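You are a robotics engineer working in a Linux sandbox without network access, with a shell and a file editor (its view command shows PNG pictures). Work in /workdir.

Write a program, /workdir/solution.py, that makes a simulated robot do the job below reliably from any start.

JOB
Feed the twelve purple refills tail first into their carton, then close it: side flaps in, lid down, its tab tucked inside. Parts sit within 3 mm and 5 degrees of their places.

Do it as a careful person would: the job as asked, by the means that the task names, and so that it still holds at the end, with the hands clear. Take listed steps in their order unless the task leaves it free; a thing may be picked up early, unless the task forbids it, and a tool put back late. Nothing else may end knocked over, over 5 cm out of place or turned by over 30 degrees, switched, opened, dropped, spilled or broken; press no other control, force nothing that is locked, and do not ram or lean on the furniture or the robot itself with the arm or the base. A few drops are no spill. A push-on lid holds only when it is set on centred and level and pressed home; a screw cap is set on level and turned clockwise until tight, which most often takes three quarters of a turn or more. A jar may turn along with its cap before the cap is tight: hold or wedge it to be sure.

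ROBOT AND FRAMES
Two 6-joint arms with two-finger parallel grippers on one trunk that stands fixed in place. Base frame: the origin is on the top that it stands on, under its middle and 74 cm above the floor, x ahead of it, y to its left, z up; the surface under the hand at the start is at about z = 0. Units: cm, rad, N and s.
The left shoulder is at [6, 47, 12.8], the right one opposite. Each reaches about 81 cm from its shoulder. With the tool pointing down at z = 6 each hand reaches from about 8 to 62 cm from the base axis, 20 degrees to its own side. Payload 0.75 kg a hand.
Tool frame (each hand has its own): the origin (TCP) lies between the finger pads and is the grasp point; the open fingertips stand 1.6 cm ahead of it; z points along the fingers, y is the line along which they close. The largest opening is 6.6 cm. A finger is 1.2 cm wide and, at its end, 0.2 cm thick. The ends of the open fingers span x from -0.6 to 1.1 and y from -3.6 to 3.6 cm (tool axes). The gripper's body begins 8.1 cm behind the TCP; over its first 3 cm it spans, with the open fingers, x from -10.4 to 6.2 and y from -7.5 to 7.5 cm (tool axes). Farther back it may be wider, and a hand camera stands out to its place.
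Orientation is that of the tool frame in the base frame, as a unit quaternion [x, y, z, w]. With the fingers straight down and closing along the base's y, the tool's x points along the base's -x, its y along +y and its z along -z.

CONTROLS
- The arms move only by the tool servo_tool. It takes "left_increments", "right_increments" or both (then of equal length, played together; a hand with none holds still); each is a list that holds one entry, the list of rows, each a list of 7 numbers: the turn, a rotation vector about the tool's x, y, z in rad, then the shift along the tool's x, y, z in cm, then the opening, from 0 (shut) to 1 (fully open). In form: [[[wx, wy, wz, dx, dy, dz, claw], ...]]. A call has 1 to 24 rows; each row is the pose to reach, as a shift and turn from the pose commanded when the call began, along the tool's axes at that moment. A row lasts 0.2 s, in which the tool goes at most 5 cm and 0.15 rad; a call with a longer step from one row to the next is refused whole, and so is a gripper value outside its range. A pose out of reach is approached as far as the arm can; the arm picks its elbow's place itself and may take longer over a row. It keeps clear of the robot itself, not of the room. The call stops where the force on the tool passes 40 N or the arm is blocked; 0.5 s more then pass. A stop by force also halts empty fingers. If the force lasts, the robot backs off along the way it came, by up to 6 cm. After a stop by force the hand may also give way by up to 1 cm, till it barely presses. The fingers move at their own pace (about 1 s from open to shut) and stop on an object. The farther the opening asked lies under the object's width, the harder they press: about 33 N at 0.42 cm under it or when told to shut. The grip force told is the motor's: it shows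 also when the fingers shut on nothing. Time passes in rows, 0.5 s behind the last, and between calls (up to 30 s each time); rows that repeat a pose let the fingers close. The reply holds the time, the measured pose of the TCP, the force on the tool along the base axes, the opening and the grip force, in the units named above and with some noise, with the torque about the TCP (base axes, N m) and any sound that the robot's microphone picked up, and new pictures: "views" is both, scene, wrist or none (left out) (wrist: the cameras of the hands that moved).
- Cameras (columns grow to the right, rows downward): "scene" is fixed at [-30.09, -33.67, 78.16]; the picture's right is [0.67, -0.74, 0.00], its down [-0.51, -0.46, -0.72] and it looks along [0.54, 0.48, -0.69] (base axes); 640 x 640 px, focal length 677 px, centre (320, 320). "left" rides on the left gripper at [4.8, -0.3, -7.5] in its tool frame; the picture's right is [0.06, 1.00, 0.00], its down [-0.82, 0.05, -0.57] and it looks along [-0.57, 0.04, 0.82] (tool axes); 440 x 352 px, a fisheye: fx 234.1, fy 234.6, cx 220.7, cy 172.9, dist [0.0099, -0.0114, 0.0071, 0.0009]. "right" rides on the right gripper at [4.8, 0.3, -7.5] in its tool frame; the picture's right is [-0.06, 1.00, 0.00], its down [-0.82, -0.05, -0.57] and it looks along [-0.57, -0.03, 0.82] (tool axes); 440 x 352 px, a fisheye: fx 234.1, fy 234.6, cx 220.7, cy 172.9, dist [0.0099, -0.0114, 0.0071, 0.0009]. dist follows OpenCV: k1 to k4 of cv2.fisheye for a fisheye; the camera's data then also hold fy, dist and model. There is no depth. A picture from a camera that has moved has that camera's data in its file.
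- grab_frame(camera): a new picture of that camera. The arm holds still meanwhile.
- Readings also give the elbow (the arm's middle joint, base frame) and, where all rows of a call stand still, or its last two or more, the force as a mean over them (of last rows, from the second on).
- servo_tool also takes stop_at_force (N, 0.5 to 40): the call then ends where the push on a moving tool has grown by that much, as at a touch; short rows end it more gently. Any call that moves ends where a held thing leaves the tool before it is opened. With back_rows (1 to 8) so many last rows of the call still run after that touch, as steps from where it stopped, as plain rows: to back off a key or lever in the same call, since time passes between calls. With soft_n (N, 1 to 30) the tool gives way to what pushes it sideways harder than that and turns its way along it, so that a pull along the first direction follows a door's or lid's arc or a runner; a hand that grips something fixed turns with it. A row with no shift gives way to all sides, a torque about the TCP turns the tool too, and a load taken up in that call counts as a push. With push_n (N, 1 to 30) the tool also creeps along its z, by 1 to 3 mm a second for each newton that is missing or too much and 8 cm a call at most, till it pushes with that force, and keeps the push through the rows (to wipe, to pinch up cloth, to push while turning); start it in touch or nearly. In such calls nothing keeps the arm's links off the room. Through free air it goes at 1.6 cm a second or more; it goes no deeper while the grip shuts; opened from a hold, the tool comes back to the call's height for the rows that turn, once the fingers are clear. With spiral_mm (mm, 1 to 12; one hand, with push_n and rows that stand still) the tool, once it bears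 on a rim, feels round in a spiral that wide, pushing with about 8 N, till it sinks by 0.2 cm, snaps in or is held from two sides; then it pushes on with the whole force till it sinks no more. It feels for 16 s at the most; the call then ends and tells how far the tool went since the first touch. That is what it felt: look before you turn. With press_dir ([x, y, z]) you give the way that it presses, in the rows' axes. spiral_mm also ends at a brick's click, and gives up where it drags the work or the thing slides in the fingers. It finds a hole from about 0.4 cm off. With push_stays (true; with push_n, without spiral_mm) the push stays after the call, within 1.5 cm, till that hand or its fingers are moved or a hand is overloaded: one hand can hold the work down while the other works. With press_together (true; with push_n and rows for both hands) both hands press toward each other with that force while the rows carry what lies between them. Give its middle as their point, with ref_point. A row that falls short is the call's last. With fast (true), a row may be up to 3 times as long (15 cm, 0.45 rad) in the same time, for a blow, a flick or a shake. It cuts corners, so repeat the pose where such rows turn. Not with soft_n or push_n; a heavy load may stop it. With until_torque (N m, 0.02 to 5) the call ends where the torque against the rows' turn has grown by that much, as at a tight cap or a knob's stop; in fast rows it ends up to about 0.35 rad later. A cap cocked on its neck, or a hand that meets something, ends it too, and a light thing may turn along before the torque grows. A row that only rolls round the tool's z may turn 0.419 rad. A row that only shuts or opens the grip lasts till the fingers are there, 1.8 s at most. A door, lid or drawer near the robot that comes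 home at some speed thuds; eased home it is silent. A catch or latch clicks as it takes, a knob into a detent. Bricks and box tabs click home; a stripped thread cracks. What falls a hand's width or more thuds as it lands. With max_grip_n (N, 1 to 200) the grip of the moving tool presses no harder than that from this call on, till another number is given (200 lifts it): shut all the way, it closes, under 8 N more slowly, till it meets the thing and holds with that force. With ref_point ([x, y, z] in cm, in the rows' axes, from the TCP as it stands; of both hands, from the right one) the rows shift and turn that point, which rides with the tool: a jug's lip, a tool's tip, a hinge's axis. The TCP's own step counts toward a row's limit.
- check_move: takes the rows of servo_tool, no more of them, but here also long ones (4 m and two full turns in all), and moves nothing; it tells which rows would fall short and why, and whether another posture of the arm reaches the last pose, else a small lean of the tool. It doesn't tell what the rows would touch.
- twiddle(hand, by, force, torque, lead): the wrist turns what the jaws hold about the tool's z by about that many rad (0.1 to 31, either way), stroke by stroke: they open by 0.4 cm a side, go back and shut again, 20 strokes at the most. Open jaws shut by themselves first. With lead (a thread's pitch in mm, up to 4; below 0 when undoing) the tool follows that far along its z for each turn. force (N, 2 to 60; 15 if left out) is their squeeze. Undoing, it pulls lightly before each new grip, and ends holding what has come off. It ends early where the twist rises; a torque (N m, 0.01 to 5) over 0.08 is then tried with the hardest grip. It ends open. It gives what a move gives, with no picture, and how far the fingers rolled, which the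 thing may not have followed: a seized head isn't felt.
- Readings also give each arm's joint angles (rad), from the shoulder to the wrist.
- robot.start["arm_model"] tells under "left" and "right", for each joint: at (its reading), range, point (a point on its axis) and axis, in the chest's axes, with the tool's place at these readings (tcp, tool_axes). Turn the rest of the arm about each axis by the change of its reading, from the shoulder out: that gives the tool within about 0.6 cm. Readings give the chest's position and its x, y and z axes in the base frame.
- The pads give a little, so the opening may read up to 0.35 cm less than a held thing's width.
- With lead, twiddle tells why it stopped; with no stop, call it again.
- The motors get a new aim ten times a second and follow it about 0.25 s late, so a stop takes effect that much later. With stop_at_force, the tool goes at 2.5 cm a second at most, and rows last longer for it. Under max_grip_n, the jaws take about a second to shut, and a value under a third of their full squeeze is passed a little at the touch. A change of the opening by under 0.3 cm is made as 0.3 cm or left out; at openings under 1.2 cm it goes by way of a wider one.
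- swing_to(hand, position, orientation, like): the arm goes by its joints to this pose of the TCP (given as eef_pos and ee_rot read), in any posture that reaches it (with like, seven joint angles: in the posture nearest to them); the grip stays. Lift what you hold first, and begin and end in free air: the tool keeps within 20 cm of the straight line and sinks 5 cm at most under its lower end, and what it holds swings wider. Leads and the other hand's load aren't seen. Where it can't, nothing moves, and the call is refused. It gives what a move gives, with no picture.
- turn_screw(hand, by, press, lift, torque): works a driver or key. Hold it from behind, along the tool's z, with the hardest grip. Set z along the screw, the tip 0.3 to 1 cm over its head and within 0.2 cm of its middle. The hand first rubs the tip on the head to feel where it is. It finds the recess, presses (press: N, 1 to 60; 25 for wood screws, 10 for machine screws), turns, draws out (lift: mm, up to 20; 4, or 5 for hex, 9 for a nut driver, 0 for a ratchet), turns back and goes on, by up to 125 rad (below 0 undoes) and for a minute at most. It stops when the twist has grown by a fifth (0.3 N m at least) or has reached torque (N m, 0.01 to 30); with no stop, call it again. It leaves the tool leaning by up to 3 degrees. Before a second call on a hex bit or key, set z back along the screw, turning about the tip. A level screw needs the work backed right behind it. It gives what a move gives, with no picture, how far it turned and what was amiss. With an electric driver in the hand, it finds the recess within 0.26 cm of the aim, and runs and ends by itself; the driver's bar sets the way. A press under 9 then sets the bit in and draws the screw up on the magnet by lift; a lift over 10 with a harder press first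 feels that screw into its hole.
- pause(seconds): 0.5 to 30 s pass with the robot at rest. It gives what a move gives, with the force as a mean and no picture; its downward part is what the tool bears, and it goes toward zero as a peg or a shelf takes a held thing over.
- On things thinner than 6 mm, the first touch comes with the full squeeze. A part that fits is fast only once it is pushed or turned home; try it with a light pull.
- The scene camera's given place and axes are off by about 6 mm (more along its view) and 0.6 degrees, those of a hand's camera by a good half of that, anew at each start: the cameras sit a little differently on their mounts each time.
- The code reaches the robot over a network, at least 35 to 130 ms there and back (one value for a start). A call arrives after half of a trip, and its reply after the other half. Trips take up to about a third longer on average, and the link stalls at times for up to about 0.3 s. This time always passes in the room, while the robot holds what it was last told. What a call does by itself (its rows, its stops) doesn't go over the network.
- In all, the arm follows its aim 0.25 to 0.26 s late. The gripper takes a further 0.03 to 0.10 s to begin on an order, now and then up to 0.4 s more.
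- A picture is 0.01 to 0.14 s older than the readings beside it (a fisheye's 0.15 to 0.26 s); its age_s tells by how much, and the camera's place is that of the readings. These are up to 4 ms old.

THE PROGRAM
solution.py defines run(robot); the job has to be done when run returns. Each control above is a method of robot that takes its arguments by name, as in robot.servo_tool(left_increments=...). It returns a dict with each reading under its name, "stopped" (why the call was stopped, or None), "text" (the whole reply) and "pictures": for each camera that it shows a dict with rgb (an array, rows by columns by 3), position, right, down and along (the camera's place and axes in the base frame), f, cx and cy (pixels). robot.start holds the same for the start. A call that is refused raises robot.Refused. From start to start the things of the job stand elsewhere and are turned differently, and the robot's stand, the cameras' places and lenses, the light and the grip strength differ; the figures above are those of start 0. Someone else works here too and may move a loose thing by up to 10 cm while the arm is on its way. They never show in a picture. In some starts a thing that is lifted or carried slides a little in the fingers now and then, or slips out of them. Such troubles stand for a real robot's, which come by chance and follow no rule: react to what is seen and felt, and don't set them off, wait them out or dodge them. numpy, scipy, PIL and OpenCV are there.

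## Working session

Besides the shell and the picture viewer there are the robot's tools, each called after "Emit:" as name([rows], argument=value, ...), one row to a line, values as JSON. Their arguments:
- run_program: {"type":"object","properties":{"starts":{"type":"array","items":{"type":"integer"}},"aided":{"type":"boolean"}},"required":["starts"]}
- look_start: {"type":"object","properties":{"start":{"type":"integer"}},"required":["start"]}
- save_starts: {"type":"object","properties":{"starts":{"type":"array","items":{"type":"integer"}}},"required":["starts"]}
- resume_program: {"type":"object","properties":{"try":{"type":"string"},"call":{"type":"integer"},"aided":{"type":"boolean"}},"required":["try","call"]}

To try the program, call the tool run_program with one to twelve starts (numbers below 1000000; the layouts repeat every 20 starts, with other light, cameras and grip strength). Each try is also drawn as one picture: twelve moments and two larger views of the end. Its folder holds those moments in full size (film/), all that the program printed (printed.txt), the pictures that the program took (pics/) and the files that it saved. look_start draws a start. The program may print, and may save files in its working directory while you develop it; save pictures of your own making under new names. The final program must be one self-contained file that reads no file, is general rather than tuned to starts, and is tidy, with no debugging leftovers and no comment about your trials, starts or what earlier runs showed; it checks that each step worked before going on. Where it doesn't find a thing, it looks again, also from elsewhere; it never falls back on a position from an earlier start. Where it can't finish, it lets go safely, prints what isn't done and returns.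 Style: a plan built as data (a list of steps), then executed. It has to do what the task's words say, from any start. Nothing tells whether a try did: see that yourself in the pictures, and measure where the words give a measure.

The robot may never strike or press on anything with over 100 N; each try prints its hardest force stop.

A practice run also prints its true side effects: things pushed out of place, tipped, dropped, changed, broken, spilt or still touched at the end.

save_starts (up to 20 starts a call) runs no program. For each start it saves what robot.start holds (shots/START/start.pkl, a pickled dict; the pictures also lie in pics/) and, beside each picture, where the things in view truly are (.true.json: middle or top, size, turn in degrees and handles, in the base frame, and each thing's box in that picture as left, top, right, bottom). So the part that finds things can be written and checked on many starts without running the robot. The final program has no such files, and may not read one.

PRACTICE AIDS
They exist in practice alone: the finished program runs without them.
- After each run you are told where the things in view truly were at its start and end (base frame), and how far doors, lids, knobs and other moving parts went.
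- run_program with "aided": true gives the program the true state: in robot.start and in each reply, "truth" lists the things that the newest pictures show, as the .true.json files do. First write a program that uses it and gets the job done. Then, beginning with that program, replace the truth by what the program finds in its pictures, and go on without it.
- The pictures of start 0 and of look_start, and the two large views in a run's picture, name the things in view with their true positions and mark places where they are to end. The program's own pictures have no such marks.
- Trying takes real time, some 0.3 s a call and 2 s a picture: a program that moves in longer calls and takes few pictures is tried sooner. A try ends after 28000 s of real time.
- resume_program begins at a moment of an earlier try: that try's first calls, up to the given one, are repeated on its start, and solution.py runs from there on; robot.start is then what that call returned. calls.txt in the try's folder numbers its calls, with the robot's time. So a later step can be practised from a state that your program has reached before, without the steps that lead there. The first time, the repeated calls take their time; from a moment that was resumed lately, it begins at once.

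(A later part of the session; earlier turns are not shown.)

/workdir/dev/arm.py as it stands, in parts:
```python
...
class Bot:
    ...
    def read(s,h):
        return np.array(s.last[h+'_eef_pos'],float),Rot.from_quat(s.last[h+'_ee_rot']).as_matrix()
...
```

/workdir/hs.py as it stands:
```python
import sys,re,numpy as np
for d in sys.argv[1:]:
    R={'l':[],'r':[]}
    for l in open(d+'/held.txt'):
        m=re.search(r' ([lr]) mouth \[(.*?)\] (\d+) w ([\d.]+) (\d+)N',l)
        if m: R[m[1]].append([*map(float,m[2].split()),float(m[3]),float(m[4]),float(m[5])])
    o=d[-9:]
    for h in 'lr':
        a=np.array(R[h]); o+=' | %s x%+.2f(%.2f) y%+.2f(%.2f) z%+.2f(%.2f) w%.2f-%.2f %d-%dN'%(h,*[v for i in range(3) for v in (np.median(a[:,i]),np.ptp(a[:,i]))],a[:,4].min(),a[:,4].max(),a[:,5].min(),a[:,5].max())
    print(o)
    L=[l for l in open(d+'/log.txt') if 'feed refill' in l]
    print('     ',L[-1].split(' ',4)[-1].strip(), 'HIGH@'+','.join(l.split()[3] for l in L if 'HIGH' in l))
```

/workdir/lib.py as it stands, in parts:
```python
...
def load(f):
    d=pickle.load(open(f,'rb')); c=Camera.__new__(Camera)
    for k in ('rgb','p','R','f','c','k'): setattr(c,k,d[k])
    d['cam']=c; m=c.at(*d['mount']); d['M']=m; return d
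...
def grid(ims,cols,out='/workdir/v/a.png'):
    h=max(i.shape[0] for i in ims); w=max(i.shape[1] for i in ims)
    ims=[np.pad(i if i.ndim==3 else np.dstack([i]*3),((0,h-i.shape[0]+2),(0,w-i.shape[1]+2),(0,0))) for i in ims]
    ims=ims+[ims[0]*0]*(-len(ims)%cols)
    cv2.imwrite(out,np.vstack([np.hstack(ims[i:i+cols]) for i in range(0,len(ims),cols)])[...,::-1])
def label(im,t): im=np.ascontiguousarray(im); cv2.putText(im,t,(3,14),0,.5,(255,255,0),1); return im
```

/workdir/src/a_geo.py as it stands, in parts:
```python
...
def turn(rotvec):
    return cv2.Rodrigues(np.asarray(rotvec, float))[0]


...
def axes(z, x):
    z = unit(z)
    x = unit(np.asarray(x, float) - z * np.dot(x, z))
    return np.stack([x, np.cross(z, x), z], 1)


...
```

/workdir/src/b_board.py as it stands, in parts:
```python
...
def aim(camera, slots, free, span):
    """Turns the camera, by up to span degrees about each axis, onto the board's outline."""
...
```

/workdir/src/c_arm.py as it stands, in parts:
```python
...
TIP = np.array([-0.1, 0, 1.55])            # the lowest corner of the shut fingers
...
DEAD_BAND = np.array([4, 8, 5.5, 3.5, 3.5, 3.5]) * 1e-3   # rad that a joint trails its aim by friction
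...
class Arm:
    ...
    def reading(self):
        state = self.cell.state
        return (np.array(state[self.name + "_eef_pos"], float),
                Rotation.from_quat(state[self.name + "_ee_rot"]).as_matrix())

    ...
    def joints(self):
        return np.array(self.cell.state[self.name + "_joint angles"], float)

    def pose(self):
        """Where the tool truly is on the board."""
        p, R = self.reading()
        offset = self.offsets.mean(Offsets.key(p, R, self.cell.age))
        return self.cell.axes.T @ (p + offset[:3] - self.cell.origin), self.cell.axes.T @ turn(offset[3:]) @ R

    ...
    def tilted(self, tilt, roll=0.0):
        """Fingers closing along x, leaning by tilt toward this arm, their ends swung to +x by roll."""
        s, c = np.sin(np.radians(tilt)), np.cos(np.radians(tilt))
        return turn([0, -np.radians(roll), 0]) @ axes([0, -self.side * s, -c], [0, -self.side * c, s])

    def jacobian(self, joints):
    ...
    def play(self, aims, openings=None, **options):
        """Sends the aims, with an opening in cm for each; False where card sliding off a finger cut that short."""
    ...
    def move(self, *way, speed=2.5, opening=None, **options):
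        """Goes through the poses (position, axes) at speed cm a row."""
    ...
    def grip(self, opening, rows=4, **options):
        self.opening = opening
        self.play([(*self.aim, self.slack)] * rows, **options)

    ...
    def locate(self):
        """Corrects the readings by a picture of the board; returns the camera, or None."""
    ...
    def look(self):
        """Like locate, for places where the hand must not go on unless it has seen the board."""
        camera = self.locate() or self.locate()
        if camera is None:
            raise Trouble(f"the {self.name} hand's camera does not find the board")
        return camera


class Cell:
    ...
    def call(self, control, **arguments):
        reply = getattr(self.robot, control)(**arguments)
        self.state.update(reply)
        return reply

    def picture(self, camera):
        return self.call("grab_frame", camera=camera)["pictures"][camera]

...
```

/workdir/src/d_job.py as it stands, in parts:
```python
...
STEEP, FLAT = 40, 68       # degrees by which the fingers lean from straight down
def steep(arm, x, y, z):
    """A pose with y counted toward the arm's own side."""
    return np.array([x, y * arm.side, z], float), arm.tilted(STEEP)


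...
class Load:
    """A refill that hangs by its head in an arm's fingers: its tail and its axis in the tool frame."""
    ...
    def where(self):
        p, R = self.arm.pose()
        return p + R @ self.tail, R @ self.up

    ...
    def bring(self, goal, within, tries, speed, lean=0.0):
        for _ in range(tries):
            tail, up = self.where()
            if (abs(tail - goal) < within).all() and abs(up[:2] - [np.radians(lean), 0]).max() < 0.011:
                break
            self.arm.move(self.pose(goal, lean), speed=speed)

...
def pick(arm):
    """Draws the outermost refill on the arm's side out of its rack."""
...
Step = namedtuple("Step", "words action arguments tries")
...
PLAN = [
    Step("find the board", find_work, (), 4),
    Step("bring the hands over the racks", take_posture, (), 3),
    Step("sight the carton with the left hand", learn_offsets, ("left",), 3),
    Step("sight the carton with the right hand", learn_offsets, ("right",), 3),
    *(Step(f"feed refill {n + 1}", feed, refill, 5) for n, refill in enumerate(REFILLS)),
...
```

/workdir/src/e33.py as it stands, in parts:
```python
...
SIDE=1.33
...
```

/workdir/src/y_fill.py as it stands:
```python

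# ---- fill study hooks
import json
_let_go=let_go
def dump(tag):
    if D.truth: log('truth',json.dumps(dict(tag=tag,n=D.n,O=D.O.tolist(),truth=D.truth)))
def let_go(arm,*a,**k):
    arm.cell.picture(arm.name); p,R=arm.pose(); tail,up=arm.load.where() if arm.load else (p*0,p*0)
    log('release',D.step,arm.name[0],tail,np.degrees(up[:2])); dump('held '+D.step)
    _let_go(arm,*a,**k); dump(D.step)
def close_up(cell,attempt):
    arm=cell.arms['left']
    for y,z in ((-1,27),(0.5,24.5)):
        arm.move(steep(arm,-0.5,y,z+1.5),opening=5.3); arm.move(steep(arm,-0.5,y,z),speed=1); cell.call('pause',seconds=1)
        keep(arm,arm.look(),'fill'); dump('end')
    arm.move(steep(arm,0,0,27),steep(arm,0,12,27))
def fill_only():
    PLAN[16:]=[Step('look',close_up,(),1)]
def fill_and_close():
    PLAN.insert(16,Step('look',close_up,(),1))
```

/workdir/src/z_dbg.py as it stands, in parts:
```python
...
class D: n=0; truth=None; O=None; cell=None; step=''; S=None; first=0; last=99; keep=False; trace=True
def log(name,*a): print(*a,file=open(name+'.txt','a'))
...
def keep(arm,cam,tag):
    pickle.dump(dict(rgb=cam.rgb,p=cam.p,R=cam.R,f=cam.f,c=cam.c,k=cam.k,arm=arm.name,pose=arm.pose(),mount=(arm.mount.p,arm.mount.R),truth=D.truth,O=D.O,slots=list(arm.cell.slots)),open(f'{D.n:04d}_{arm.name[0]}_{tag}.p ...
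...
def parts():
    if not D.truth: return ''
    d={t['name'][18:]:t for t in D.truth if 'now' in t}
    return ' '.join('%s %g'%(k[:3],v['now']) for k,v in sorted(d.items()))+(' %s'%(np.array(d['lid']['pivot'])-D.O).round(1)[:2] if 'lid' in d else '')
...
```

```bash
cd /workdir; python3 fs.py held runs/050*
```

```text
050_start3013
   held l [ 1.7  -1.33  5.7 ] [-0.24  0.08] ['1.6,-1.4,14.6|90-177']
  1  t-0.0,-0.1 L 1.7,1.2|+0 R 
   held r [1.71 1.31 5.59] [ 0.06 -0.21] ['1.7,1.2,14.5|90+60']
  2  t-0.0,0.1 L 0.0,0.9|103+172 R -0.3,1.2|102-180
   held l [ 1.03 -1.37  5.78] [-0.29  0.42] ['1.0,-1.3,14.7|91+161']
  3  t-0.0,-0.1 L 0.0,1.3|100+179 -0.5,1.3|100+179 R -0.7,1.2|99+179
   held r [0.97 1.48 5.65] [0.02 0.  ] ['0.9,1.4,14.7|90+67']
  4  t-0.1,0.0 L -0.4,1.2|98-180 -0.9,1.2|98-180 R -0.2,0.9|98-173 -1.1,1.3|97-180
   held l [ 0.37 -1.34  5.1 ] [-0.42  0.16] ['0.3,-1.4,14.1|91-157']
  5  t-0.1,-0.1 L 0.4,0.9|-3 -1.0,1.3|94-179 -1.5,1.3|94-180 R -0.9,1.2|94-180 -1.7,1.2|93-180
   held r [0.4  1.4  5.19] [-0.09 -0.31] ['0.4,1.3,14.0|90+80']
  6  t-0.1,0.1 L 1.3,0.8|85-2 -1.0,1.2|93-177 -1.6,1.2|93-180 R 1.0,1.2|84-9 -1.1,1.3|94-178 -1.8,1.3|93-180
   held l [-0.36 -1.3   5.24] [-0.53  0.13] ['-0.4,-1.2,13.8|91-145']
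  7  t-0.1,-0.1 L 1.3,0.9|85-1 -0.3,1.3|+0 -1.4,1.3|-163 -1.9,1.3|-161 R 1.1,1.0|84-9 -1.2,1.2|-104 -1.9,1.2|-23
```

```bash
cd /workdir; cat > src/e34.py <<'E'
def trial(cell,attempt,hand,y,lean,drop):
    arm=cell.arms[hand]
    pick(arm); load=arm.load; here=load.where()[0]; y=y*arm.side
    arm.move(load.pose([*here[:2],21]),load.pose([0,y,21]),load.pose([0,y,9],lean))
    arm.locate()
    load.bring([0,y,0.83+drop+.6],[.3,.3,.3],2,0.6,lean); arm.locate()
    for _ in range(4):
        tail,up=load.where()
        if abs(np.degrees(up[0])-lean)<.15 and abs(tail[2]-.83-drop)<.25: break
        arm.move(load.pose([0,y,.83+drop],lean),speed=.4)
    cell.call('pause',seconds=1); cell.picture(hand); tail,up=load.where()
    near=lambda: [(np.round(np.array(t['centre'])-D.O,1).tolist(),t['tilt'],t['yaw']) for t in D.truth if t['name']=='purple ink refill' and abs(t['centre'][1]-D.O[1]-y)<2 and abs(t['centre'][0]-D.O[0])<3.7]
    a=near(); arm.load=None; arm.grip(0.8); p,R=arm.pose(); arm.move((p+[0,0,4],R),speed=1); arm.grip(4); cell.picture(hand)
    log('trial',hand[0],'drop %.1f'%(tail[2]-.83),'tail',tail[:2]-[0,y],'lean',np.degrees(up[:2]),a,'->',near())
    arm.move(steep(arm,0,22,28))
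PLAN[4:]=[Step('trial',trial,(h,y,l,3.6),1) for h,ls in (('left',(-.7,.7,-1,1.0,1.3)),('right',(.4,-.7,.9,-1.3,1.6))) for y,l in zip((7.5,11.5,15.5,19.5,23.5),ls)]
E
./mk.sh a_geo.py b_board.py c_arm.py d_job.py z_dbg.py e34.py; python3 -c "import solution"; python3 hs.py runs/045_* 2>/dev/null | grep '|' | grep -v '^   ' | cut -c1-160 | awk '{print $1,$4,$5,$11,$12}'
```

```text
start1021 x+0.02(0.09) y-0.11(0.04) x+0.01(0.15) y+0.13(0.15)
start1142 x+0.00(0.09) y-0.14(0.14) x-0.03(0.13) y+0.11(0.15)
start1263 x+0.09(0.08) y-0.12(0.10) x-0.08(0.13) y+0.10(0.16)
start1384 x-0.01(0.09) y-0.11(0.19) x-0.04(0.06) y+0.04(0.09)
start1505 x-0.09(0.09) y-0.10(0.06) x-0.14(0.05) y+0.08(0.23)
start1626 x-0.06(0.06) y-0.17(0.16) x-0.10(0.14) y+0.09(0.31)
start1747 x+0.35(0.20) y-0.10(0.27) x-0.10(0.07) y+0.10(0.15)
start1868 x-0.03(0.09) y-0.23(0.08) x-0.14(0.05) y+0.08(0.14)
start1989 x+0.03(0.03) y-0.07(0.08) x-0.10(0.13) y+0.04(0.37)
start2110 x+0.06(0.07) y-0.11(0.14) x-0.15(0.07) y+0.12(0.15)
start2231 x-0.11(0.10) y-0.06(0.13) x-0.07(0.10) y+0.17(0.12)
start2352 x+0.01(0.07) y-0.16(0.19) x-0.06(0.09) y+0.08(0.09)
```

Emit:
run_program(starts=[3013], aided=true)

```text
start 3013: the program ran to its end; ended at 288 s after 237 calls; force stops 0; side effects: none; picture: runs/051_start3013/film.png
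truly, at the start (base frame, cm): purple ink refill middle [14.8, 9.0, 10.3], turned 180.0 degrees; purple ink refill middle [22.8, 9.0, 10.3], turned 180.0 degrees; purple ink refill middle [14.8, 13.5, 10.3], turned 180.0 degrees; purple ink refill middle [22.8, 13.5, 10.3], turned 180.0 degrees; purple ink refill middle [14.8, 18.0, 10.3], turned 180.0 degrees; purple ink refill middle [22.8, 18.0, 10.3], turned 180.0 degrees; purple ink refill middle [14.8, -18.0, 10.3], turned 180.0 degrees; purple ink refill middle [22.8, -18.0, 10.3], turned 180.0 degrees; purple ink refill middle [14.8, -22.5, 10.3], turned 180.0 degrees; purple ink refill middle [22.8, -22.5, 10.3], turned 180.0 degrees; purple ink refill middle [14.8, -27.0, 10.3], turned 180.0 degrees; purple ink refill middle [22.8, -27.0, 10.3], turned 180.0 degrees; purple ink carton tuck tab middle [23.4, -4.5, 24.1], turned to 12.0 degrees (shut 100.0, open 0.0); purple ink carton right flap middle [19.0, -7.7, 21.0], turned to 118.0 degrees (shut 0.0, open 140.0); purple ink carton lid middle [22.0, -4.5, 21.7], turned to 122.0 degrees (shut 0.0, open 150.0); purple ink carton left flap middle [19.0, -1.4, 21.1], turned to 112.0 degrees (shut 0.0, open 140.0)
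truly, at the end (base frame, cm): purple ink refill middle [23.4, 18.9, 8.0], turned 180.0 degrees; purple ink refill middle [23.1, 9.0, 10.3], turned -180.0 degrees; purple ink refill middle [16.6, 4.8, 2.5], turned 65.0 degrees; purple ink refill middle [19.0, 15.0, 9.9], turned 178.0 degrees; purple ink refill middle [10.5, 5.1, 1.1], turned -17.0 degrees; purple ink refill middle [21.0, 6.7, 9.6], turned -178.0 degrees; purple ink refill middle [22.5, -27.9, 7.7], turned -180.0 degrees; purple ink refill middle [23.1, -18.0, 10.3], turned -180.0 degrees; purple ink refill middle [21.1, -20.0, 9.7], turned -180.0 degrees; purple ink refill middle [15.1, -24.0, 7.7], turned 0.0 degrees; purple ink refill middle [22.2, -11.8, 1.1], turned -179.0 degrees; purple ink refill middle [18.5, -15.8, 9.9], turned 178.0 degrees; purple ink carton left flap middle [19.0, -1.4, 21.1], turned to 112.1 degrees (shut 0.0, open 140.0); purple ink carton right flap middle [19.0, -7.7, 21.0], turned to 118.1 degrees (shut 0.0, open 140.0); purple ink carton tuck tab middle [23.2, -4.5, 24.3], turned to 12.0 degrees (shut 100.0, open 0.0); purple ink carton lid middle [21.9, -4.5, 21.8], turned to 118.2 degrees (shut 0.0, open 150.0)
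truly, parts that move: purple ink carton tuck tab turns from 100 (shut) to 0 (open) degrees: 12 at the start, 12 to 12 on the way, 12 at the end; purple ink carton right flap turns from 0 (shut) to 140 (open) degrees: 118 at the start, 118 to 118.1 on the way, 118.1 at the end; purple ink carton lid turns from 0 (shut) to 150 (open) degrees: 122 at the start, 118.2 to 122 on the way, 118.2 at the end; purple ink carton left flap turns from 0 (shut) to 140 (open) degrees: 112 at the start, 112 to 112.1 on the way, 112.1 at the end
Done: twelve refills are in the carton, and it is closed.
lef 112.1 lid 118.2 rig 118.1 tuc 12 [2.1 0. ]
```

```bash
cd /workdir; cat runs/051*/trial.txt; grep -h -i -E "click|thud|sound" runs/048*/extra.txt | cut -c1-200 | head
```

```text
l drop 3.6 tail [ 0.01 -0.05] lean [-0.71  0.23] [([-0.1, 7.4, 13.4], 91, -13.0)] -> []
l drop 3.5 tail [-0.23  0.15] lean [ 1.12 -0.18] [([0.0, 11.4, 13.4], 89, -152.0)] -> [([-0.1, 11.1, 9.9], 90, 170.0)]
l drop 3.5 tail [0.07 0.04] lean [-1.12 -0.04] [([-0.1, 15.4, 13.3], 91, -34.0)] -> []
l drop 3.8 tail [0.06 0.04] lean [ 1.03 -0.07] [([0.2, 19.6, 13.6], 89, 168.0)] -> [([0.2, 19.5, 9.9], 90, 149.0)]
l drop 3.4 tail [0.16 0.1 ] lean [ 1.17 -0.21] [([0.4, 23.6, 13.2], 89, -159.0)] -> []
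r drop 3.5 tail [-0.03  0.11] lean [0.51 0.08] [([0.0, -7.2, 13.3], 89, 154.0)] -> [([3.4, -7.3, 1.1], 0, -179.0)]
r drop 3.7 tail [-0.04  0.04] lean [-0.72 -0.07] [([-0.3, -11.4, 13.5], 90, 31.0)] -> [([-0.3, -11.3, 9.9], 90, 115.0)]
r drop 3.8 tail [-0.04 -0.04] lean [ 0.83 -0.08] [([0.0, -15.5, 13.6], 89, 177.0)] -> [([2.3, -15.5, 9.7], 76, 180.0)]
r drop 3.3 tail [-0.15 -0.06] lean [-0.97  0.19] [([-0.3, -19.5, 13.2], 91, -28.0)] -> []
r drop 3.6 tail [-0.18  0.05] lean [ 2.14 -0.06] [([0.1, -23.5, 13.5], 88, 170.0)] -> [([3.7, -23.4, 7.7], 48, -180.0)]
```

```bash
cd /workdir; ls runs/050_start3013/pics | grep png | head -70 | tr '\n' ' '; python3 - <<'E'
exec(open('lib.py').read())
import os
d='runs/050_start3013/pics/'
fs=sorted(f for f in os.listdir(d) if f.endswith('png') and 'scene' not in f and 38<int(f[:3])<175)
print(fs)
ims=[]
for f in fs[:24]:
    im=cv2.imread(d+f)[...,::-1]
    im=cv2.resize(im[70:250,160:280],None,fx=2,fy=2,interpolation=cv2.INTER_CUBIC); im=(255*(im/255)**.55).astype(np.uint8)
    ims.append(label(im,f))
grid(ims,8)
E
```

```text
000_left.png 000_right.png 000_scene.png 001_scene.png 007_left.png 008_left.png 011_left.png 015_right.png 016_right.png 018_right.png 023_left.png 026_left.png 030_right.png 032_right.png 036_scene.png 037_left.png 040_left.png 048_scene.png 049_left.png 054_left.png 061_left.png 065_left.png 070_scene.png 071_right.png 075_right.png 083_scene.png 084_right.png 090_right.png 107_right.png 112_right.png 117_scene.png 118_left.png 121_left.png 128_scene.png 129_left.png 132_left.png 144_left.png 148_left.png 153_scene.png 154_right.png 157_right.png 164_scene.png 165_right.png 173_right.png 199_right.png 203_right.png 208_scene.png 209_left.png 213_left.png 220_scene.png 221_left.png 225_left.png 234_left.png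 238_left.png 243_scene.png 244_right.png 248_right.png 255_scene.png 256_right.png 260_right.png 282_right.png 287_right.png 291_scene.png 292_left.png 294_left.png 300_scene.png 301_left.png 304_left.png 323_left.png 327_left.png ['040_left.png', '049_left.png', '054_left.png', '061_left.png', '065_left.png', '071_right.png', '075_right.png', '084_right.png', '090_right.png', '107_right.png', '112_right.png', '118_left.png', '121_left.png', '129_left.png', '132_left.png', '144_left.png', '148_left.png', '154_right.png', '157_right.png', '165_right.png', '173_right.png']
```

View /workdir/v/a.png

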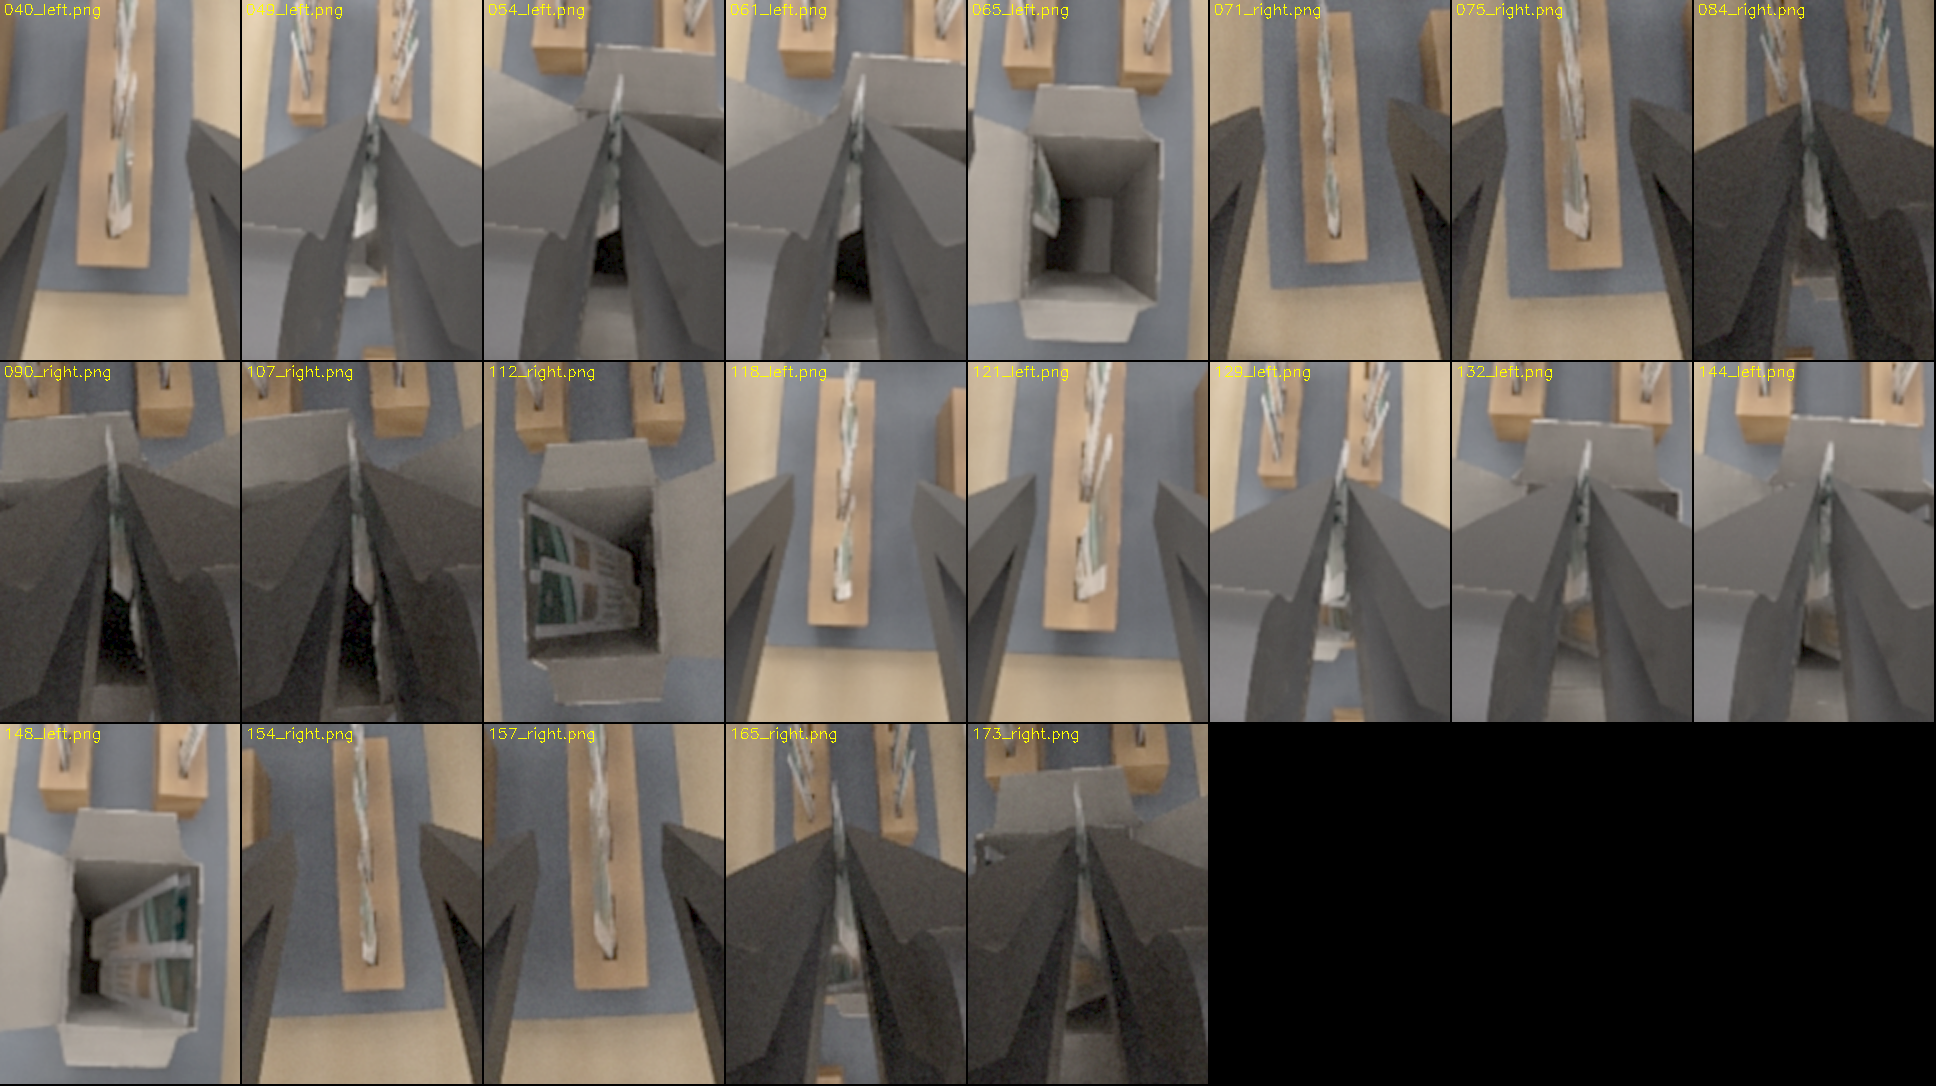

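```bash
cd /workdir; cat > src/e35.py <<'E'
LEAN=0.1; TWIST=2.0; SIDE=1.2; STAG=0.11
def _pose(self, tail, lean=0.0):
    R = turn([0,0,-np.radians(TWIST)]) @ turn([0, np.radians(lean), 0]) @ axes([0, 0, 1], [0, 1, 0]) @ axes(self.up, self.arm.tilted(STEEP)[1]).T
    return np.asarray(tail, float) - R @ self.tail, R
Load.pose=_pose
def creep(self, load, goal, lean, within):
    used=[0,2,5]
    for i in range(16):
        tail,up = load.where()
        gap = np.r_[goal - tail[:2], 15*(np.radians(lean)-up[0])]
        log('creep',D.step,i,gap)
        if (abs(gap) < within).all():
            break
        J = self.jacobian(self.joints())[:, used]
        motion = self.cell.axes.T @ (J[:3] + np.cross(J[3:].T, self.reading()[1] @ load.tail).T)
        change = np.linalg.solve(np.vstack([motion[:2], 15*(self.cell.axes.T @ J[3:])[1]]), gap)
        change = np.where(abs(change) > [0.0007,0.001,0.002], np.clip(change, -np.array([.003,.003,.008]), [.003,.003,.008]), 0)
        if not change.any(): break
        slack = self.slack.copy()
        slack[used] = np.where(change, DEAD_BAND[used] * np.sign(change), slack[used])
        step = J @ (change + 0.3 * (slack - self.slack)[used])
        self.play([(self.aim[0] + step[:3], turn(step[3:]) @ self.aim[1], slack)] * 2)
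def lower(load, x, y, height):
    arm = load.arm
    mouth, low, out = load.where()[0][0], max(x - 0.45, -1.95), np.sign(y)
    middle = mouth + (low - mouth) * (0.5 if low < mouth else 0.3)
    arm.move(load.pose([mouth, 0.9 * out, 17]), load.pose([middle, 1.0 * out, 14]),
             load.pose([low, 1.05 * out, 8]), load.pose([low, 1.05 * out, height + 0.9], LEAN), speed=0.8)
    arm.locate()
    load.bring([low, 1.1 * out, height], [0.25, 0.2, 0.3], 3, 0.4, LEAN)
    arm.locate()
    creep(arm,load, [max(x - 0.25, -1.95), SIDE*out], LEAN, [.15,.1,.05])
    creep(arm,load, [x, SIDE*out], LEAN, [.05,.08,.05])
_lg=let_go
def let_go(arm,tight):
    _lg(arm,False)
    if any(t['name']=='purple ink refill' and t['tilt']>92 and abs(t['centre'][1]-D.O[1])<4 for t in D.truth): raise KeyboardInterrupt
_run2=run
def run(robot):
    try: _run2(robot)
    except KeyboardInterrupt: print('toppled forward at',D.step)
X=lambda n:1.73-0.69*(n//2)+STAG*(1-2*(n%2))
PLAN[4:16]=[Step(f"feed refill {n + 1}", feed, (("left","right")[n%2], max(-1.95,min(-0.2,X(n)-0.6)), X(n), 5.6 if n<4 else 5.1), 1) for n in range(12)]
def put_back(arm): pass
fill_only()
E
./mk.sh a_geo.py b_board.py c_arm.py d_job.py z_dbg.py y_fill.py e35.py; python3 -c "import solution"
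```

```text
(no output)
```

Emit:
run_program(starts=[3013,1021,1384], aided=true)

```text
start 3013: the program ran to its end; ended at 72 s after 61 calls; force stops 0; side effects: none; picture: runs/052_start3013/film.png
truly, at the start (base frame, cm): purple ink refill middle [14.8, 9.0, 10.3], turned 180.0 degrees; purple ink refill middle [22.8, 9.0, 10.3], turned 180.0 degrees; purple ink refill middle [14.8, 13.5, 10.3], turned 180.0 degrees; purple ink refill middle [22.8, 13.5, 10.3], turned 180.0 degrees; purple ink refill middle [14.8, 18.0, 10.3], turned 180.0 degrees; purple ink refill middle [22.8, 18.0, 10.3], turned 180.0 degrees; purple ink refill middle [14.8, -18.0, 10.3], turned 180.0 degrees; purple ink refill middle [22.8, -18.0, 10.3], turned 180.0 degrees; purple ink refill middle [14.8, -22.5, 10.3], turned 180.0 degrees; purple ink refill middle [22.8, -22.5, 10.3], turned 180.0 degrees; purple ink refill middle [14.8, -27.0, 10.3], turned 180.0 degrees; purple ink refill middle [22.8, -27.0, 10.3], turned 180.0 degrees; purple ink carton tuck tab middle [23.4, -4.5, 24.1], turned to 12.0 degrees (shut 100.0, open 0.0); purple ink carton right flap middle [19.0, -7.7, 21.0], turned to 118.0 degrees (shut 0.0, open 140.0); purple ink carton lid middle [22.0, -4.5, 21.7], turned to 122.0 degrees (shut 0.0, open 150.0); purple ink carton left flap middle [19.0, -1.4, 21.1], turned to 112.0 degrees (shut 0.0, open 140.0)
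truly, at the end (base frame, cm): purple ink refill middle [14.8, 9.0, 10.3], turned 118.0 degrees; purple ink refill middle [22.8, 9.0, 10.3], turned 118.0 degrees; purple ink refill middle [14.8, 13.5, 10.3], turned 118.0 degrees; purple ink refill middle [22.8, 13.5, 10.3], turned 118.0 degrees; purple ink refill middle [18.5, -5.8, 10.3], turned -1.0 degrees; purple ink refill middle [22.8, 18.0, 10.3], turned 118.0 degrees; purple ink refill middle [14.8, -18.0, 10.3], turned 118.0 degrees; purple ink refill middle [22.8, -18.0, 10.3], turned 118.0 degrees; purple ink refill middle [14.8, -22.5, 10.3], turned 118.0 degrees; purple ink refill middle [22.8, -22.5, 10.3], turned 118.0 degrees; purple ink refill middle [14.8, -27.0, 10.3], turned 118.0 degrees; purple ink refill middle [22.8, -27.0, 10.3], turned 118.0 degrees; purple ink carton left flap middle [18.9, -1.5, 21.1], turned to 112.0 degrees (shut 0.0, open 140.0); purple ink carton tuck tab middle [23.5, -4.6, 24.1], turned to 12.0 degrees (shut 100.0, open 0.0); purple ink carton lid middle [22.1, -4.6, 21.6], turned to 123.9 degrees (shut 0.0, open 150.0); purple ink carton right flap middle [18.9, -7.7, 21.0], turned to 118.0 degrees (shut 0.0, open 140.0)
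truly, parts that move: purple ink carton tuck tab turns from 100 (shut) to 0 (open) degrees: 12 at the start, 12 to 12 on the way, 12 at the end; purple ink carton right flap turns from 0 (shut) to 140 (open) degrees: 118 at the start, 118 to 118 on the way, 118 at the end; purple ink carton lid turns from 0 (shut) to 150 (open) degrees: 122 at the start, 121.9 to 123.9 on the way, 123.9 at the end; purple ink carton left flap turns from 0 (shut) to 140 (open) degrees: 112 at the start, 112 to 112 on the way, 112 at the end
toppled forward at feed refill 1

start 1021: the program ran to its end; ended at 78 s after 65 calls; force stops 0; side effects: none; picture: runs/052_start1021/film.png
truly, at the start (base frame, cm): purple ink refill middle [14.8, 14.0, 10.3], turned 180.0 degrees; purple ink refill middle [22.8, 14.0, 10.3], turned 180.0 degrees; purple ink refill middle [14.8, 18.5, 10.3], turned 180.0 degrees; purple ink refill middle [22.8, 18.5, 10.3], turned 180.0 degrees; purple ink refill middle [14.8, 23.0, 10.3], turned 180.0 degrees; purple ink refill middle [22.8, 23.0, 10.3], turned 180.0 degrees; purple ink refill middle [14.8, -13.0, 10.3], turned 180.0 degrees; purple ink refill middle [22.8, -13.0, 10.3], turned 180.0 degrees; purple ink refill middle [14.8, -17.5, 10.3], turned 180.0 degrees; purple ink refill middle [22.8, -17.5, 10.3], turned 180.0 degrees; purple ink refill middle [14.8, -22.0, 10.3], turned 180.0 degrees; purple ink refill middle [22.8, -22.0, 10.3], turned 180.0 degrees; purple ink carton tuck tab middle [23.4, 0.5, 24.1], turned to 12.0 degrees (shut 100.0, open 0.0); purple ink carton lid middle [22.0, 0.5, 21.7], turned to 122.0 degrees (shut 0.0, open 150.0); purple ink carton left flap middle [19.0, 3.6, 21.1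], turned to 112.0 degrees (shut 0.0, open 140.0); purple ink carton right flap middle [19.0, -2.7, 21.0], turned to 118.0 degrees (shut 0.0, open 140.0)
truly, at the end (base frame, cm): purple ink refill middle [14.8, 14.0, 10.3], turned 150.0 degrees; purple ink refill middle [22.8, 14.0, 10.3], turned 150.0 degrees; purple ink refill middle [14.8, 18.5, 10.3], turned 150.0 degrees; purple ink refill middle [22.8, 18.5, 10.3], turned 150.0 degrees; purple ink refill middle [18.6, -0.7, 10.3], turned 0.0 degrees; purple ink refill middle [22.8, 23.0, 10.3], turned 150.0 degrees; purple ink refill middle [14.8, -13.0, 10.3], turned 151.0 degrees; purple ink refill middle [22.8, -13.0, 10.3], turned 151.0 degrees; purple ink refill middle [14.8, -17.5, 10.3], turned 151.0 degrees; purple ink refill middle [22.8, -17.5, 10.3], turned 151.0 degrees; purple ink refill middle [14.8, -22.0, 10.3], turned 151.0 degrees; purple ink refill middle [22.8, -22.0, 10.3], turned 151.0 degrees; purple ink carton left flap middle [18.9, 3.5, 21.1], turned to 112.0 degrees (shut 0.0, open 140.0); purple ink carton tuck tab middle [23.6, 0.4, 24.0], turned to 12.0 degrees (shut 100.0, open 0.0); purple ink carton lid middle [22.1, 0.4, 21.6], turned to 125.3 degrees (shut 0.0, open 150.0); purple ink carton right flap middle [18.9, -2.7, 21.0], turned to 118.0 degrees (shut 0.0, open 140.0)
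truly, parts that move: purple ink carton tuck tab turns from 100 (shut) to 0 (open) degrees: 12 at the start, 12 to 12 on the way, 12 at the end; purple ink carton lid turns from 0 (shut) to 150 (open) degrees: 122 at the start, 121.8 to 125.3 on the way, 125.3 at the end; purple ink carton left flap turns from 0 (shut) to 140 (open) degrees: 112 at the start, 112 to 112 on the way, 112 at the end; purple ink carton right flap turns from 0 (shut) to 140 (open) degrees: 118 at the start, 118 to 118 on the way, 118 at the end
toppled forward at feed refill 1

start 1384: the program ran to its end; ended at 226 s after 189 calls; force stops 0; side effects: none; picture: runs/052_start1384/film.png
truly, at the start (base frame, cm): purple ink refill middle [14.8, 14.0, 10.3], turned -180.0 degrees; purple ink refill middle [22.8, 14.0, 10.3], turned -180.0 degrees; purple ink refill middle [14.8, 18.5, 10.3], turned -180.0 degrees; purple ink refill middle [22.8, 18.5, 10.3], turned -180.0 degrees; purple ink refill middle [14.8, 23.0, 10.3], turned -180.0 degrees; purple ink refill middle [22.8, 23.0, 10.3], turned -180.0 degrees; purple ink refill middle [14.8, -13.0, 10.3], turned -180.0 degrees; purple ink refill middle [22.8, -13.0, 10.3], turned -180.0 degrees; purple ink refill middle [14.8, -17.5, 10.3], turned -180.0 degrees; purple ink refill middle [22.8, -17.5, 10.3], turned -180.0 degrees; purple ink refill middle [14.8, -22.0, 10.3], turned -180.0 degrees; purple ink refill middle [22.8, -22.0, 10.3], turned -180.0 degrees; purple ink carton tuck tab middle [23.4, 0.5, 24.1], turned to 12.0 degrees (shut 100.0, open 0.0); purple ink carton lid middle [22.0, 0.5, 21.7], turned to 122.0 degrees (shut 0.0, open 150.0); purple ink carton right flap middle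 [19.0, -2.7, 21.0], turned to 118.0 degrees (shut 0.0, open 140.0); purple ink carton left flap middle [18.9, 3.6, 21.1], turned to 112.0 degrees (shut 0.0, open 140.0)
truly, at the end (base frame, cm): purple ink refill middle [14.8, 14.0, 10.3], turned -180.0 degrees; purple ink refill middle [22.8, 14.0, 10.3], turned -180.0 degrees; purple ink refill middle [14.8, 18.5, 10.3], turned -180.0 degrees; purple ink refill middle [22.8, 18.5, 10.3], turned -180.0 degrees; purple ink refill middle [20.9, -0.8, 10.5], turned -2.0 degrees; purple ink refill middle [20.1, -0.5, 10.5], turned 174.0 degrees; purple ink refill middle [14.8, -13.0, 10.3], turned -180.0 degrees; purple ink refill middle [22.8, -13.0, 10.3], turned -180.0 degrees; purple ink refill middle [14.8, -17.5, 10.3], turned -180.0 degrees; purple ink refill middle [22.8, -17.5, 10.3], turned -180.0 degrees; purple ink refill middle [20.6, 1.8, 10.5], turned -1.0 degrees; purple ink refill middle [19.2, 1.8, 10.5], turned -1.0 degrees; purple ink carton right flap middle [18.9, -2.6, 21.0], turned to 118.0 degrees (shut 0.0, open 140.0); purple ink carton tuck tab middle [23.7, 0.4, 24.0], turned to 12.0 degrees (shut 100.0, open 0.0); purple ink carton lid middle [22.2, 0.5, 21.6], turned to 125.9 degrees (shut 0.0, open 150.0); purple ink carton left flap middle [19.0, 3.6, 21.1], turned to 112.0 degrees (shut 0.0, open 140.0)
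truly, parts that move: purple ink carton tuck tab turns from 100 (shut) to 0 (open) degrees: 12 at the start, 12 to 12 on the way, 12 at the end; purple ink carton lid turns from 0 (shut) to 150 (open) degrees: 122 at the start, 121.9 to 126.6 on the way, 125.9 at the end; purple ink carton right flap turns from 0 (shut) to 140 (open) degrees: 118 at the start, 118 to 118 on the way, 118 at the end; purple ink carton left flap turns from 0 (shut) to 140 (open) degrees: 112 at the start, 112 to 112 on the way, 112 at the end
toppled forward at feed refill 4
```

```bash
cd /workdir; python3 fs.py held runs/052*
```

```text
052_start1021
   held l [ 1.84 -1.12  5.53] [0.26 0.02] ['1.9,-1.2,14.5|90+14']
  1  t-0.1,-0.1 L -0.2,1.2|103-180 R 
052_start1384
   held l [ 1.95 -1.42  5.66] [-0.04  0.45] ['2.0,-1.3,14.6|90-155']
  1  t-0.1,-0.1 L 1.8,1.3|91-176 R 
   held r [1.6  1.13 5.6 ] [ 0.12 -0.16] ['1.6,1.2,14.5|90-75']
  2  t-0.0,0.0 L 2.0,1.2|+4 R 1.5,1.3|+177
   held l [ 0.99 -0.95  5.39] [ 0.27 -0.2 ] ['1.1,-1.0,14.3|90-82']
  3  t-0.0,-0.1 L 2.1,1.3|-180 1.2,1.1|-4 R 1.8,1.2|-173
   held r [0.96 1.22 5.56] [ 0.11 -0.37] ['1.0,1.2,14.6|90-84']
  4  t-0.0,0.0 L 2.1,1.3|+178 1.3,1.0|-6 R 1.8,1.3|+179 0.4,1.3|94+179
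052_start3013
   held l [ 1.86 -1.2   5.66] [0.04 0.23] ['1.8,-1.3,14.6|90+70']
  1  t-0.1,-0.1 L -0.3,1.3|103+179 R 
```

```bash
cd /workdir; python3 - <<'E'
s=open('src/e35.py').read()
a=s.index('def lower('); b=s.index('_run2=run')
s=s[:a]+'''def lower(load, x, y, corner):
    arm = load.arm
    height = corner - (load.pose([0,0,0])[1] @ (TIP - load.tail))[2]
    mouth, low, out = load.where()[0][0], max(x - 0.45, -1.95 if corner>20 else -1.4), np.sign(y)
    middle = mouth + (low - mouth) * (0.5 if low < mouth else 0.3)
    arm.move(load.pose([mouth, 0.9 * out, 17]), load.pose([middle, 1.0 * out, 14]),
             load.pose([low, 1.05 * out, 8]), load.pose([low, 1.05 * out, height + 1.2], LEAN), speed=0.8)
    arm.locate()
    load.bring([low, 1.1 * out, height], [0.25, 0.2, 0.2], 3, 0.4, LEAN)
    arm.locate()
    creep(arm,load, [max(x - 0.25, -1.95), SIDE*out], LEAN, [.15,.1,.05])
    creep(arm,load, [x, SIDE*out], LEAN, [.05,.08,.05])
def let_go(arm,tight):
    load=arm.load
    arm.cell.picture(arm.name); p,R=arm.pose(); tail,up=load.where()
    log('release',D.step,arm.name[0],tail,np.degrees(up[:2]),'corner %.2f'%(p+R@TIP)[2],parts()); dump('held '+D.step)
    arm.load=None
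    arm.grip(0.6,6)
    arm.cell.picture(arm.name); dump('open'); 
    p,R=arm.pose()
    arm.move((p+[0,0,1.0],R),speed=0.2)
    arm.move((p+[0,0,3.5],R),speed=0.5)
    arm.move(steep(arm, 0.3, 0, 26), opening=5.3)
    keep(arm,arm.look(),'n'); dump(D.step)
    arm.move(steep(arm, 0, 12, 27))
    if any(t['name']=='purple ink refill' and t['tilt']>92 and abs(t['centre'][1]-D.O[1])<4 for t in D.truth): raise KeyboardInterrupt
'''+s[b:]
s=s.replace("X(n), 5.6 if n<4 else 5.1), 1) for n in range(12)]","X(n), 19.1 if n<10 else 20.4), 1) for n in range(2,12)]").replace('fill_only()','PLAN[14:]=[Step("look",close_up,(),1)]')
open('src/e36.py','w').write(s)
E
./mk.sh a_geo.py b_board.py c_arm.py d_job.py z_dbg.py y_fill.py e36.py; python3 -c "import solution"
```

```text
(no output)
```

Emit:
run_program(starts=[3013,1021], aided=true)

```text
start 3013: the program ran to its end; ended at 90 s after 74 calls; force stops 1, the hardest at 40 N; side effects: dozen refill is still touched; picture: runs/053_start3013/film.png
truly, at the start (base frame, cm): purple ink refill middle [14.8, 9.0, 10.3], turned 180.0 degrees; purple ink refill middle [22.8, 9.0, 10.3], turned 180.0 degrees; purple ink refill middle [14.8, 13.5, 10.3], turned 180.0 degrees; purple ink refill middle [22.8, 13.5, 10.3], turned 180.0 degrees; purple ink refill middle [14.8, 18.0, 10.3], turned 180.0 degrees; purple ink refill middle [22.8, 18.0, 10.3], turned 180.0 degrees; purple ink refill middle [14.8, -18.0, 10.3], turned 180.0 degrees; purple ink refill middle [22.8, -18.0, 10.3], turned 180.0 degrees; purple ink refill middle [14.8, -22.5, 10.3], turned 180.0 degrees; purple ink refill middle [22.8, -22.5, 10.3], turned 180.0 degrees; purple ink refill middle [14.8, -27.0, 10.3], turned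 180.0 degrees; purple ink refill middle [22.8, -27.0, 10.3], turned 180.0 degrees; purple ink carton tuck tab middle [23.4, -4.5, 24.1], turned to 12.0 degrees (shut 100.0, open 0.0); purple ink carton right flap middle [19.0, -7.7, 21.0], turned to 118.0 degrees (shut 0.0, open 140.0); purple ink carton lid middle [22.0, -4.5, 21.7], turned to 122.0 degrees (shut 0.0, open 150.0); purple ink carton left flap middle [19.0, -1.4, 21.1], turned to 112.0 degrees (shut 0.0, open 140.0)
truly, at the end (base frame, cm): purple ink refill middle [14.8, 9.0, 10.3], turned 158.0 degrees; purple ink refill middle [22.8, 9.0, 10.3], turned 158.0 degrees; purple ink refill middle [14.8, 13.5, 10.3], turned 158.0 degrees; purple ink refill middle [22.8, 13.5, 10.3], turned 158.0 degrees; purple ink refill middle [19.4, -5.8, 31.6], turned -43.0 degrees; purple ink refill middle [22.8, 18.0, 10.3], turned 158.0 degrees; purple ink refill middle [14.8, -18.0, 10.3], turned 158.0 degrees; purple ink refill middle [22.8, -18.0, 10.3], turned 158.0 degrees; purple ink refill middle [14.8, -22.5, 10.3], turned 158.0 degrees; purple ink refill middle [22.8, -22.5, 10.3], turned 158.0 degrees; purple ink refill middle [14.8, -27.0, 10.3], turned 158.0 degrees; purple ink refill middle [22.8, -27.0, 10.3], turned 158.0 degrees; purple ink carton tuck tab middle [23.3, -4.6, 24.2], turned to 12.0 degrees (shut 100.0, open 0.0); purple ink carton lid middle [22.0, -4.6, 21.7], turned to 121.1 degrees (shut 0.0, open 150.0); purple ink carton left flap middle [18.9, -2.2, 21.1], turned to 74.1 degrees (shut 0.0, open 140.0); purple ink carton right flap middle [18.9, -7.7, 21.0], turned to 116.5 degrees (shut 0.0, open 140.0)
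truly, parts that move: purple ink carton tuck tab turns from 100 (shut) to 0 (open) degrees: 12 at the start, 12 to 12 on the way, 12 at the end; purple ink carton right flap turns from 0 (shut) to 140 (open) degrees: 118 at the start, 116.5 to 118 on the way, 116.5 at the end; purple ink carton lid turns from 0 (shut) to 150 (open) degrees: 122 at the start, 121.1 to 122 on the way, 121.1 at the end; purple ink carton left flap turns from 0 (shut) to 140 (open) degrees: 112 at the start, 57.5 to 112 on the way, 74.1 at the end
[70] STOP feed refill 3 stopped in row 2 (left hand): the force on the tool passed its limit a
feed refill 3: stopped in row 2 (left hand): the force on the tool passed its limit at 40 N (the readings are from after the stop); the commanded pose is now the measured one
Not done: feed refill 3; feed refill 4; feed refill 5; feed refill 6; feed refill 7; feed refill 8; feed refill 9; feed refill 10; feed refill 11; feed refill 12; look
lef 58.2 lid 121.8 rig 118 tuc 12 [ 2.2 -0.1]

start 1021: the program ran to its end; ended at 529 s after 442 calls; force stops 0; side effects: none; picture: runs/053_start1021/film.png
truly, at the start (base frame, cm): purple ink refill middle [14.8, 14.0, 10.3], turned 180.0 degrees; purple ink refill middle [22.8, 14.0, 10.3], turned 180.0 degrees; purple ink refill middle [14.8, 18.5, 10.3], turned 180.0 degrees; purple ink refill middle [22.8, 18.5, 10.3], turned 180.0 degrees; purple ink refill middle [14.8, 23.0, 10.3], turned 180.0 degrees; purple ink refill middle [22.8, 23.0, 10.3], turned 180.0 degrees; purple ink refill middle [14.8, -13.0, 10.3], turned 180.0 degrees; purple ink refill middle [22.8, -13.0, 10.3], turned 180.0 degrees; purple ink refill middle [14.8, -17.5, 10.3], turned 180.0 degrees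; purple ink refill middle [22.8, -17.5, 10.3], turned 180.0 degrees; purple ink refill middle [14.8, -22.0, 10.3], turned 180.0 degrees; purple ink refill middle [22.8, -22.0, 10.3], turned 180.0 degrees; purple ink carton tuck tab middle [23.4, 0.5, 24.1], turned to 12.0 degrees (shut 100.0, open 0.0); purple ink carton lid middle [22.0, 0.5, 21.7], turned to 122.0 degrees (shut 0.0, open 150.0); purple ink carton left flap middle [19.0, 3.6, 21.1], turned to 112.0 degrees (shut 0.0, open 140.0); purple ink carton right flap middle [19.0, -2.7, 21.0], turned to 118.0 degrees (shut 0.0, open 140.0)
truly, at the end (base frame, cm): purple ink refill middle [18.2, -0.6, 10.5], turned -176.0 degrees; purple ink refill middle [22.8, 14.0, 10.3], turned -180.0 degrees; purple ink refill middle [19.5, -0.7, 10.5], turned -180.0 degrees; purple ink refill middle [18.8, -0.7, 10.5], turned 179.0 degrees; purple ink refill middle [20.6, -0.7, 10.5], turned 180.0 degrees; purple ink refill middle [20.0, -0.6, 10.5], turned 179.0 degrees; purple ink refill middle [17.9, 1.5, 10.5], turned 174.0 degrees; purple ink refill middle [22.8, -13.0, 10.3], turned -180.0 degrees; purple ink refill middle [19.2, 1.7, 10.5], turned 178.0 degrees; purple ink refill middle [18.6, 1.6, 10.5], turned 175.0 degrees; purple ink refill middle [20.4, 1.8, 10.5], turned -178.0 degrees; purple ink refill middle [19.8, 1.8, 10.5], turned 177.0 degrees; purple ink carton left flap middle [19.0, 3.8, 21.0], turned to 124.1 degrees (shut 0.0, open 140.0); purple ink carton right flap middle [19.0, -2.7, 20.9], turned to 126.7 degrees (shut 0.0, open 140.0); purple ink carton tuck tab middle [23.9, 0.6, 23.8], turned to 12.0 degrees (shut 100.0, open 0.0); purple ink carton lid middle [22.2, 0.6, 21.5],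 turned to 128.6 degrees (shut 0.0, open 150.0)
truly, parts that move: purple ink carton tuck tab turns from 100 (shut) to 0 (open) degrees: 12 at the start, 12 to 12 on the way, 12 at the end; purple ink carton lid turns from 0 (shut) to 150 (open) degrees: 122 at the start, 121.9 to 132.6 on the way, 128.6 at the end; purple ink carton left flap turns from 0 (shut) to 140 (open) degrees: 112 at the start, 112 to 124.1 on the way, 124.1 at the end; purple ink carton right flap turns from 0 (shut) to 140 (open) degrees: 118 at the start, 118 to 126.7 on the way, 126.7 at the end
Done: twelve refills are in the carton, and it is closed.
lef 124.1 lid 128.6 rig 126.7 tuc 12 [2.1 0.1]
```

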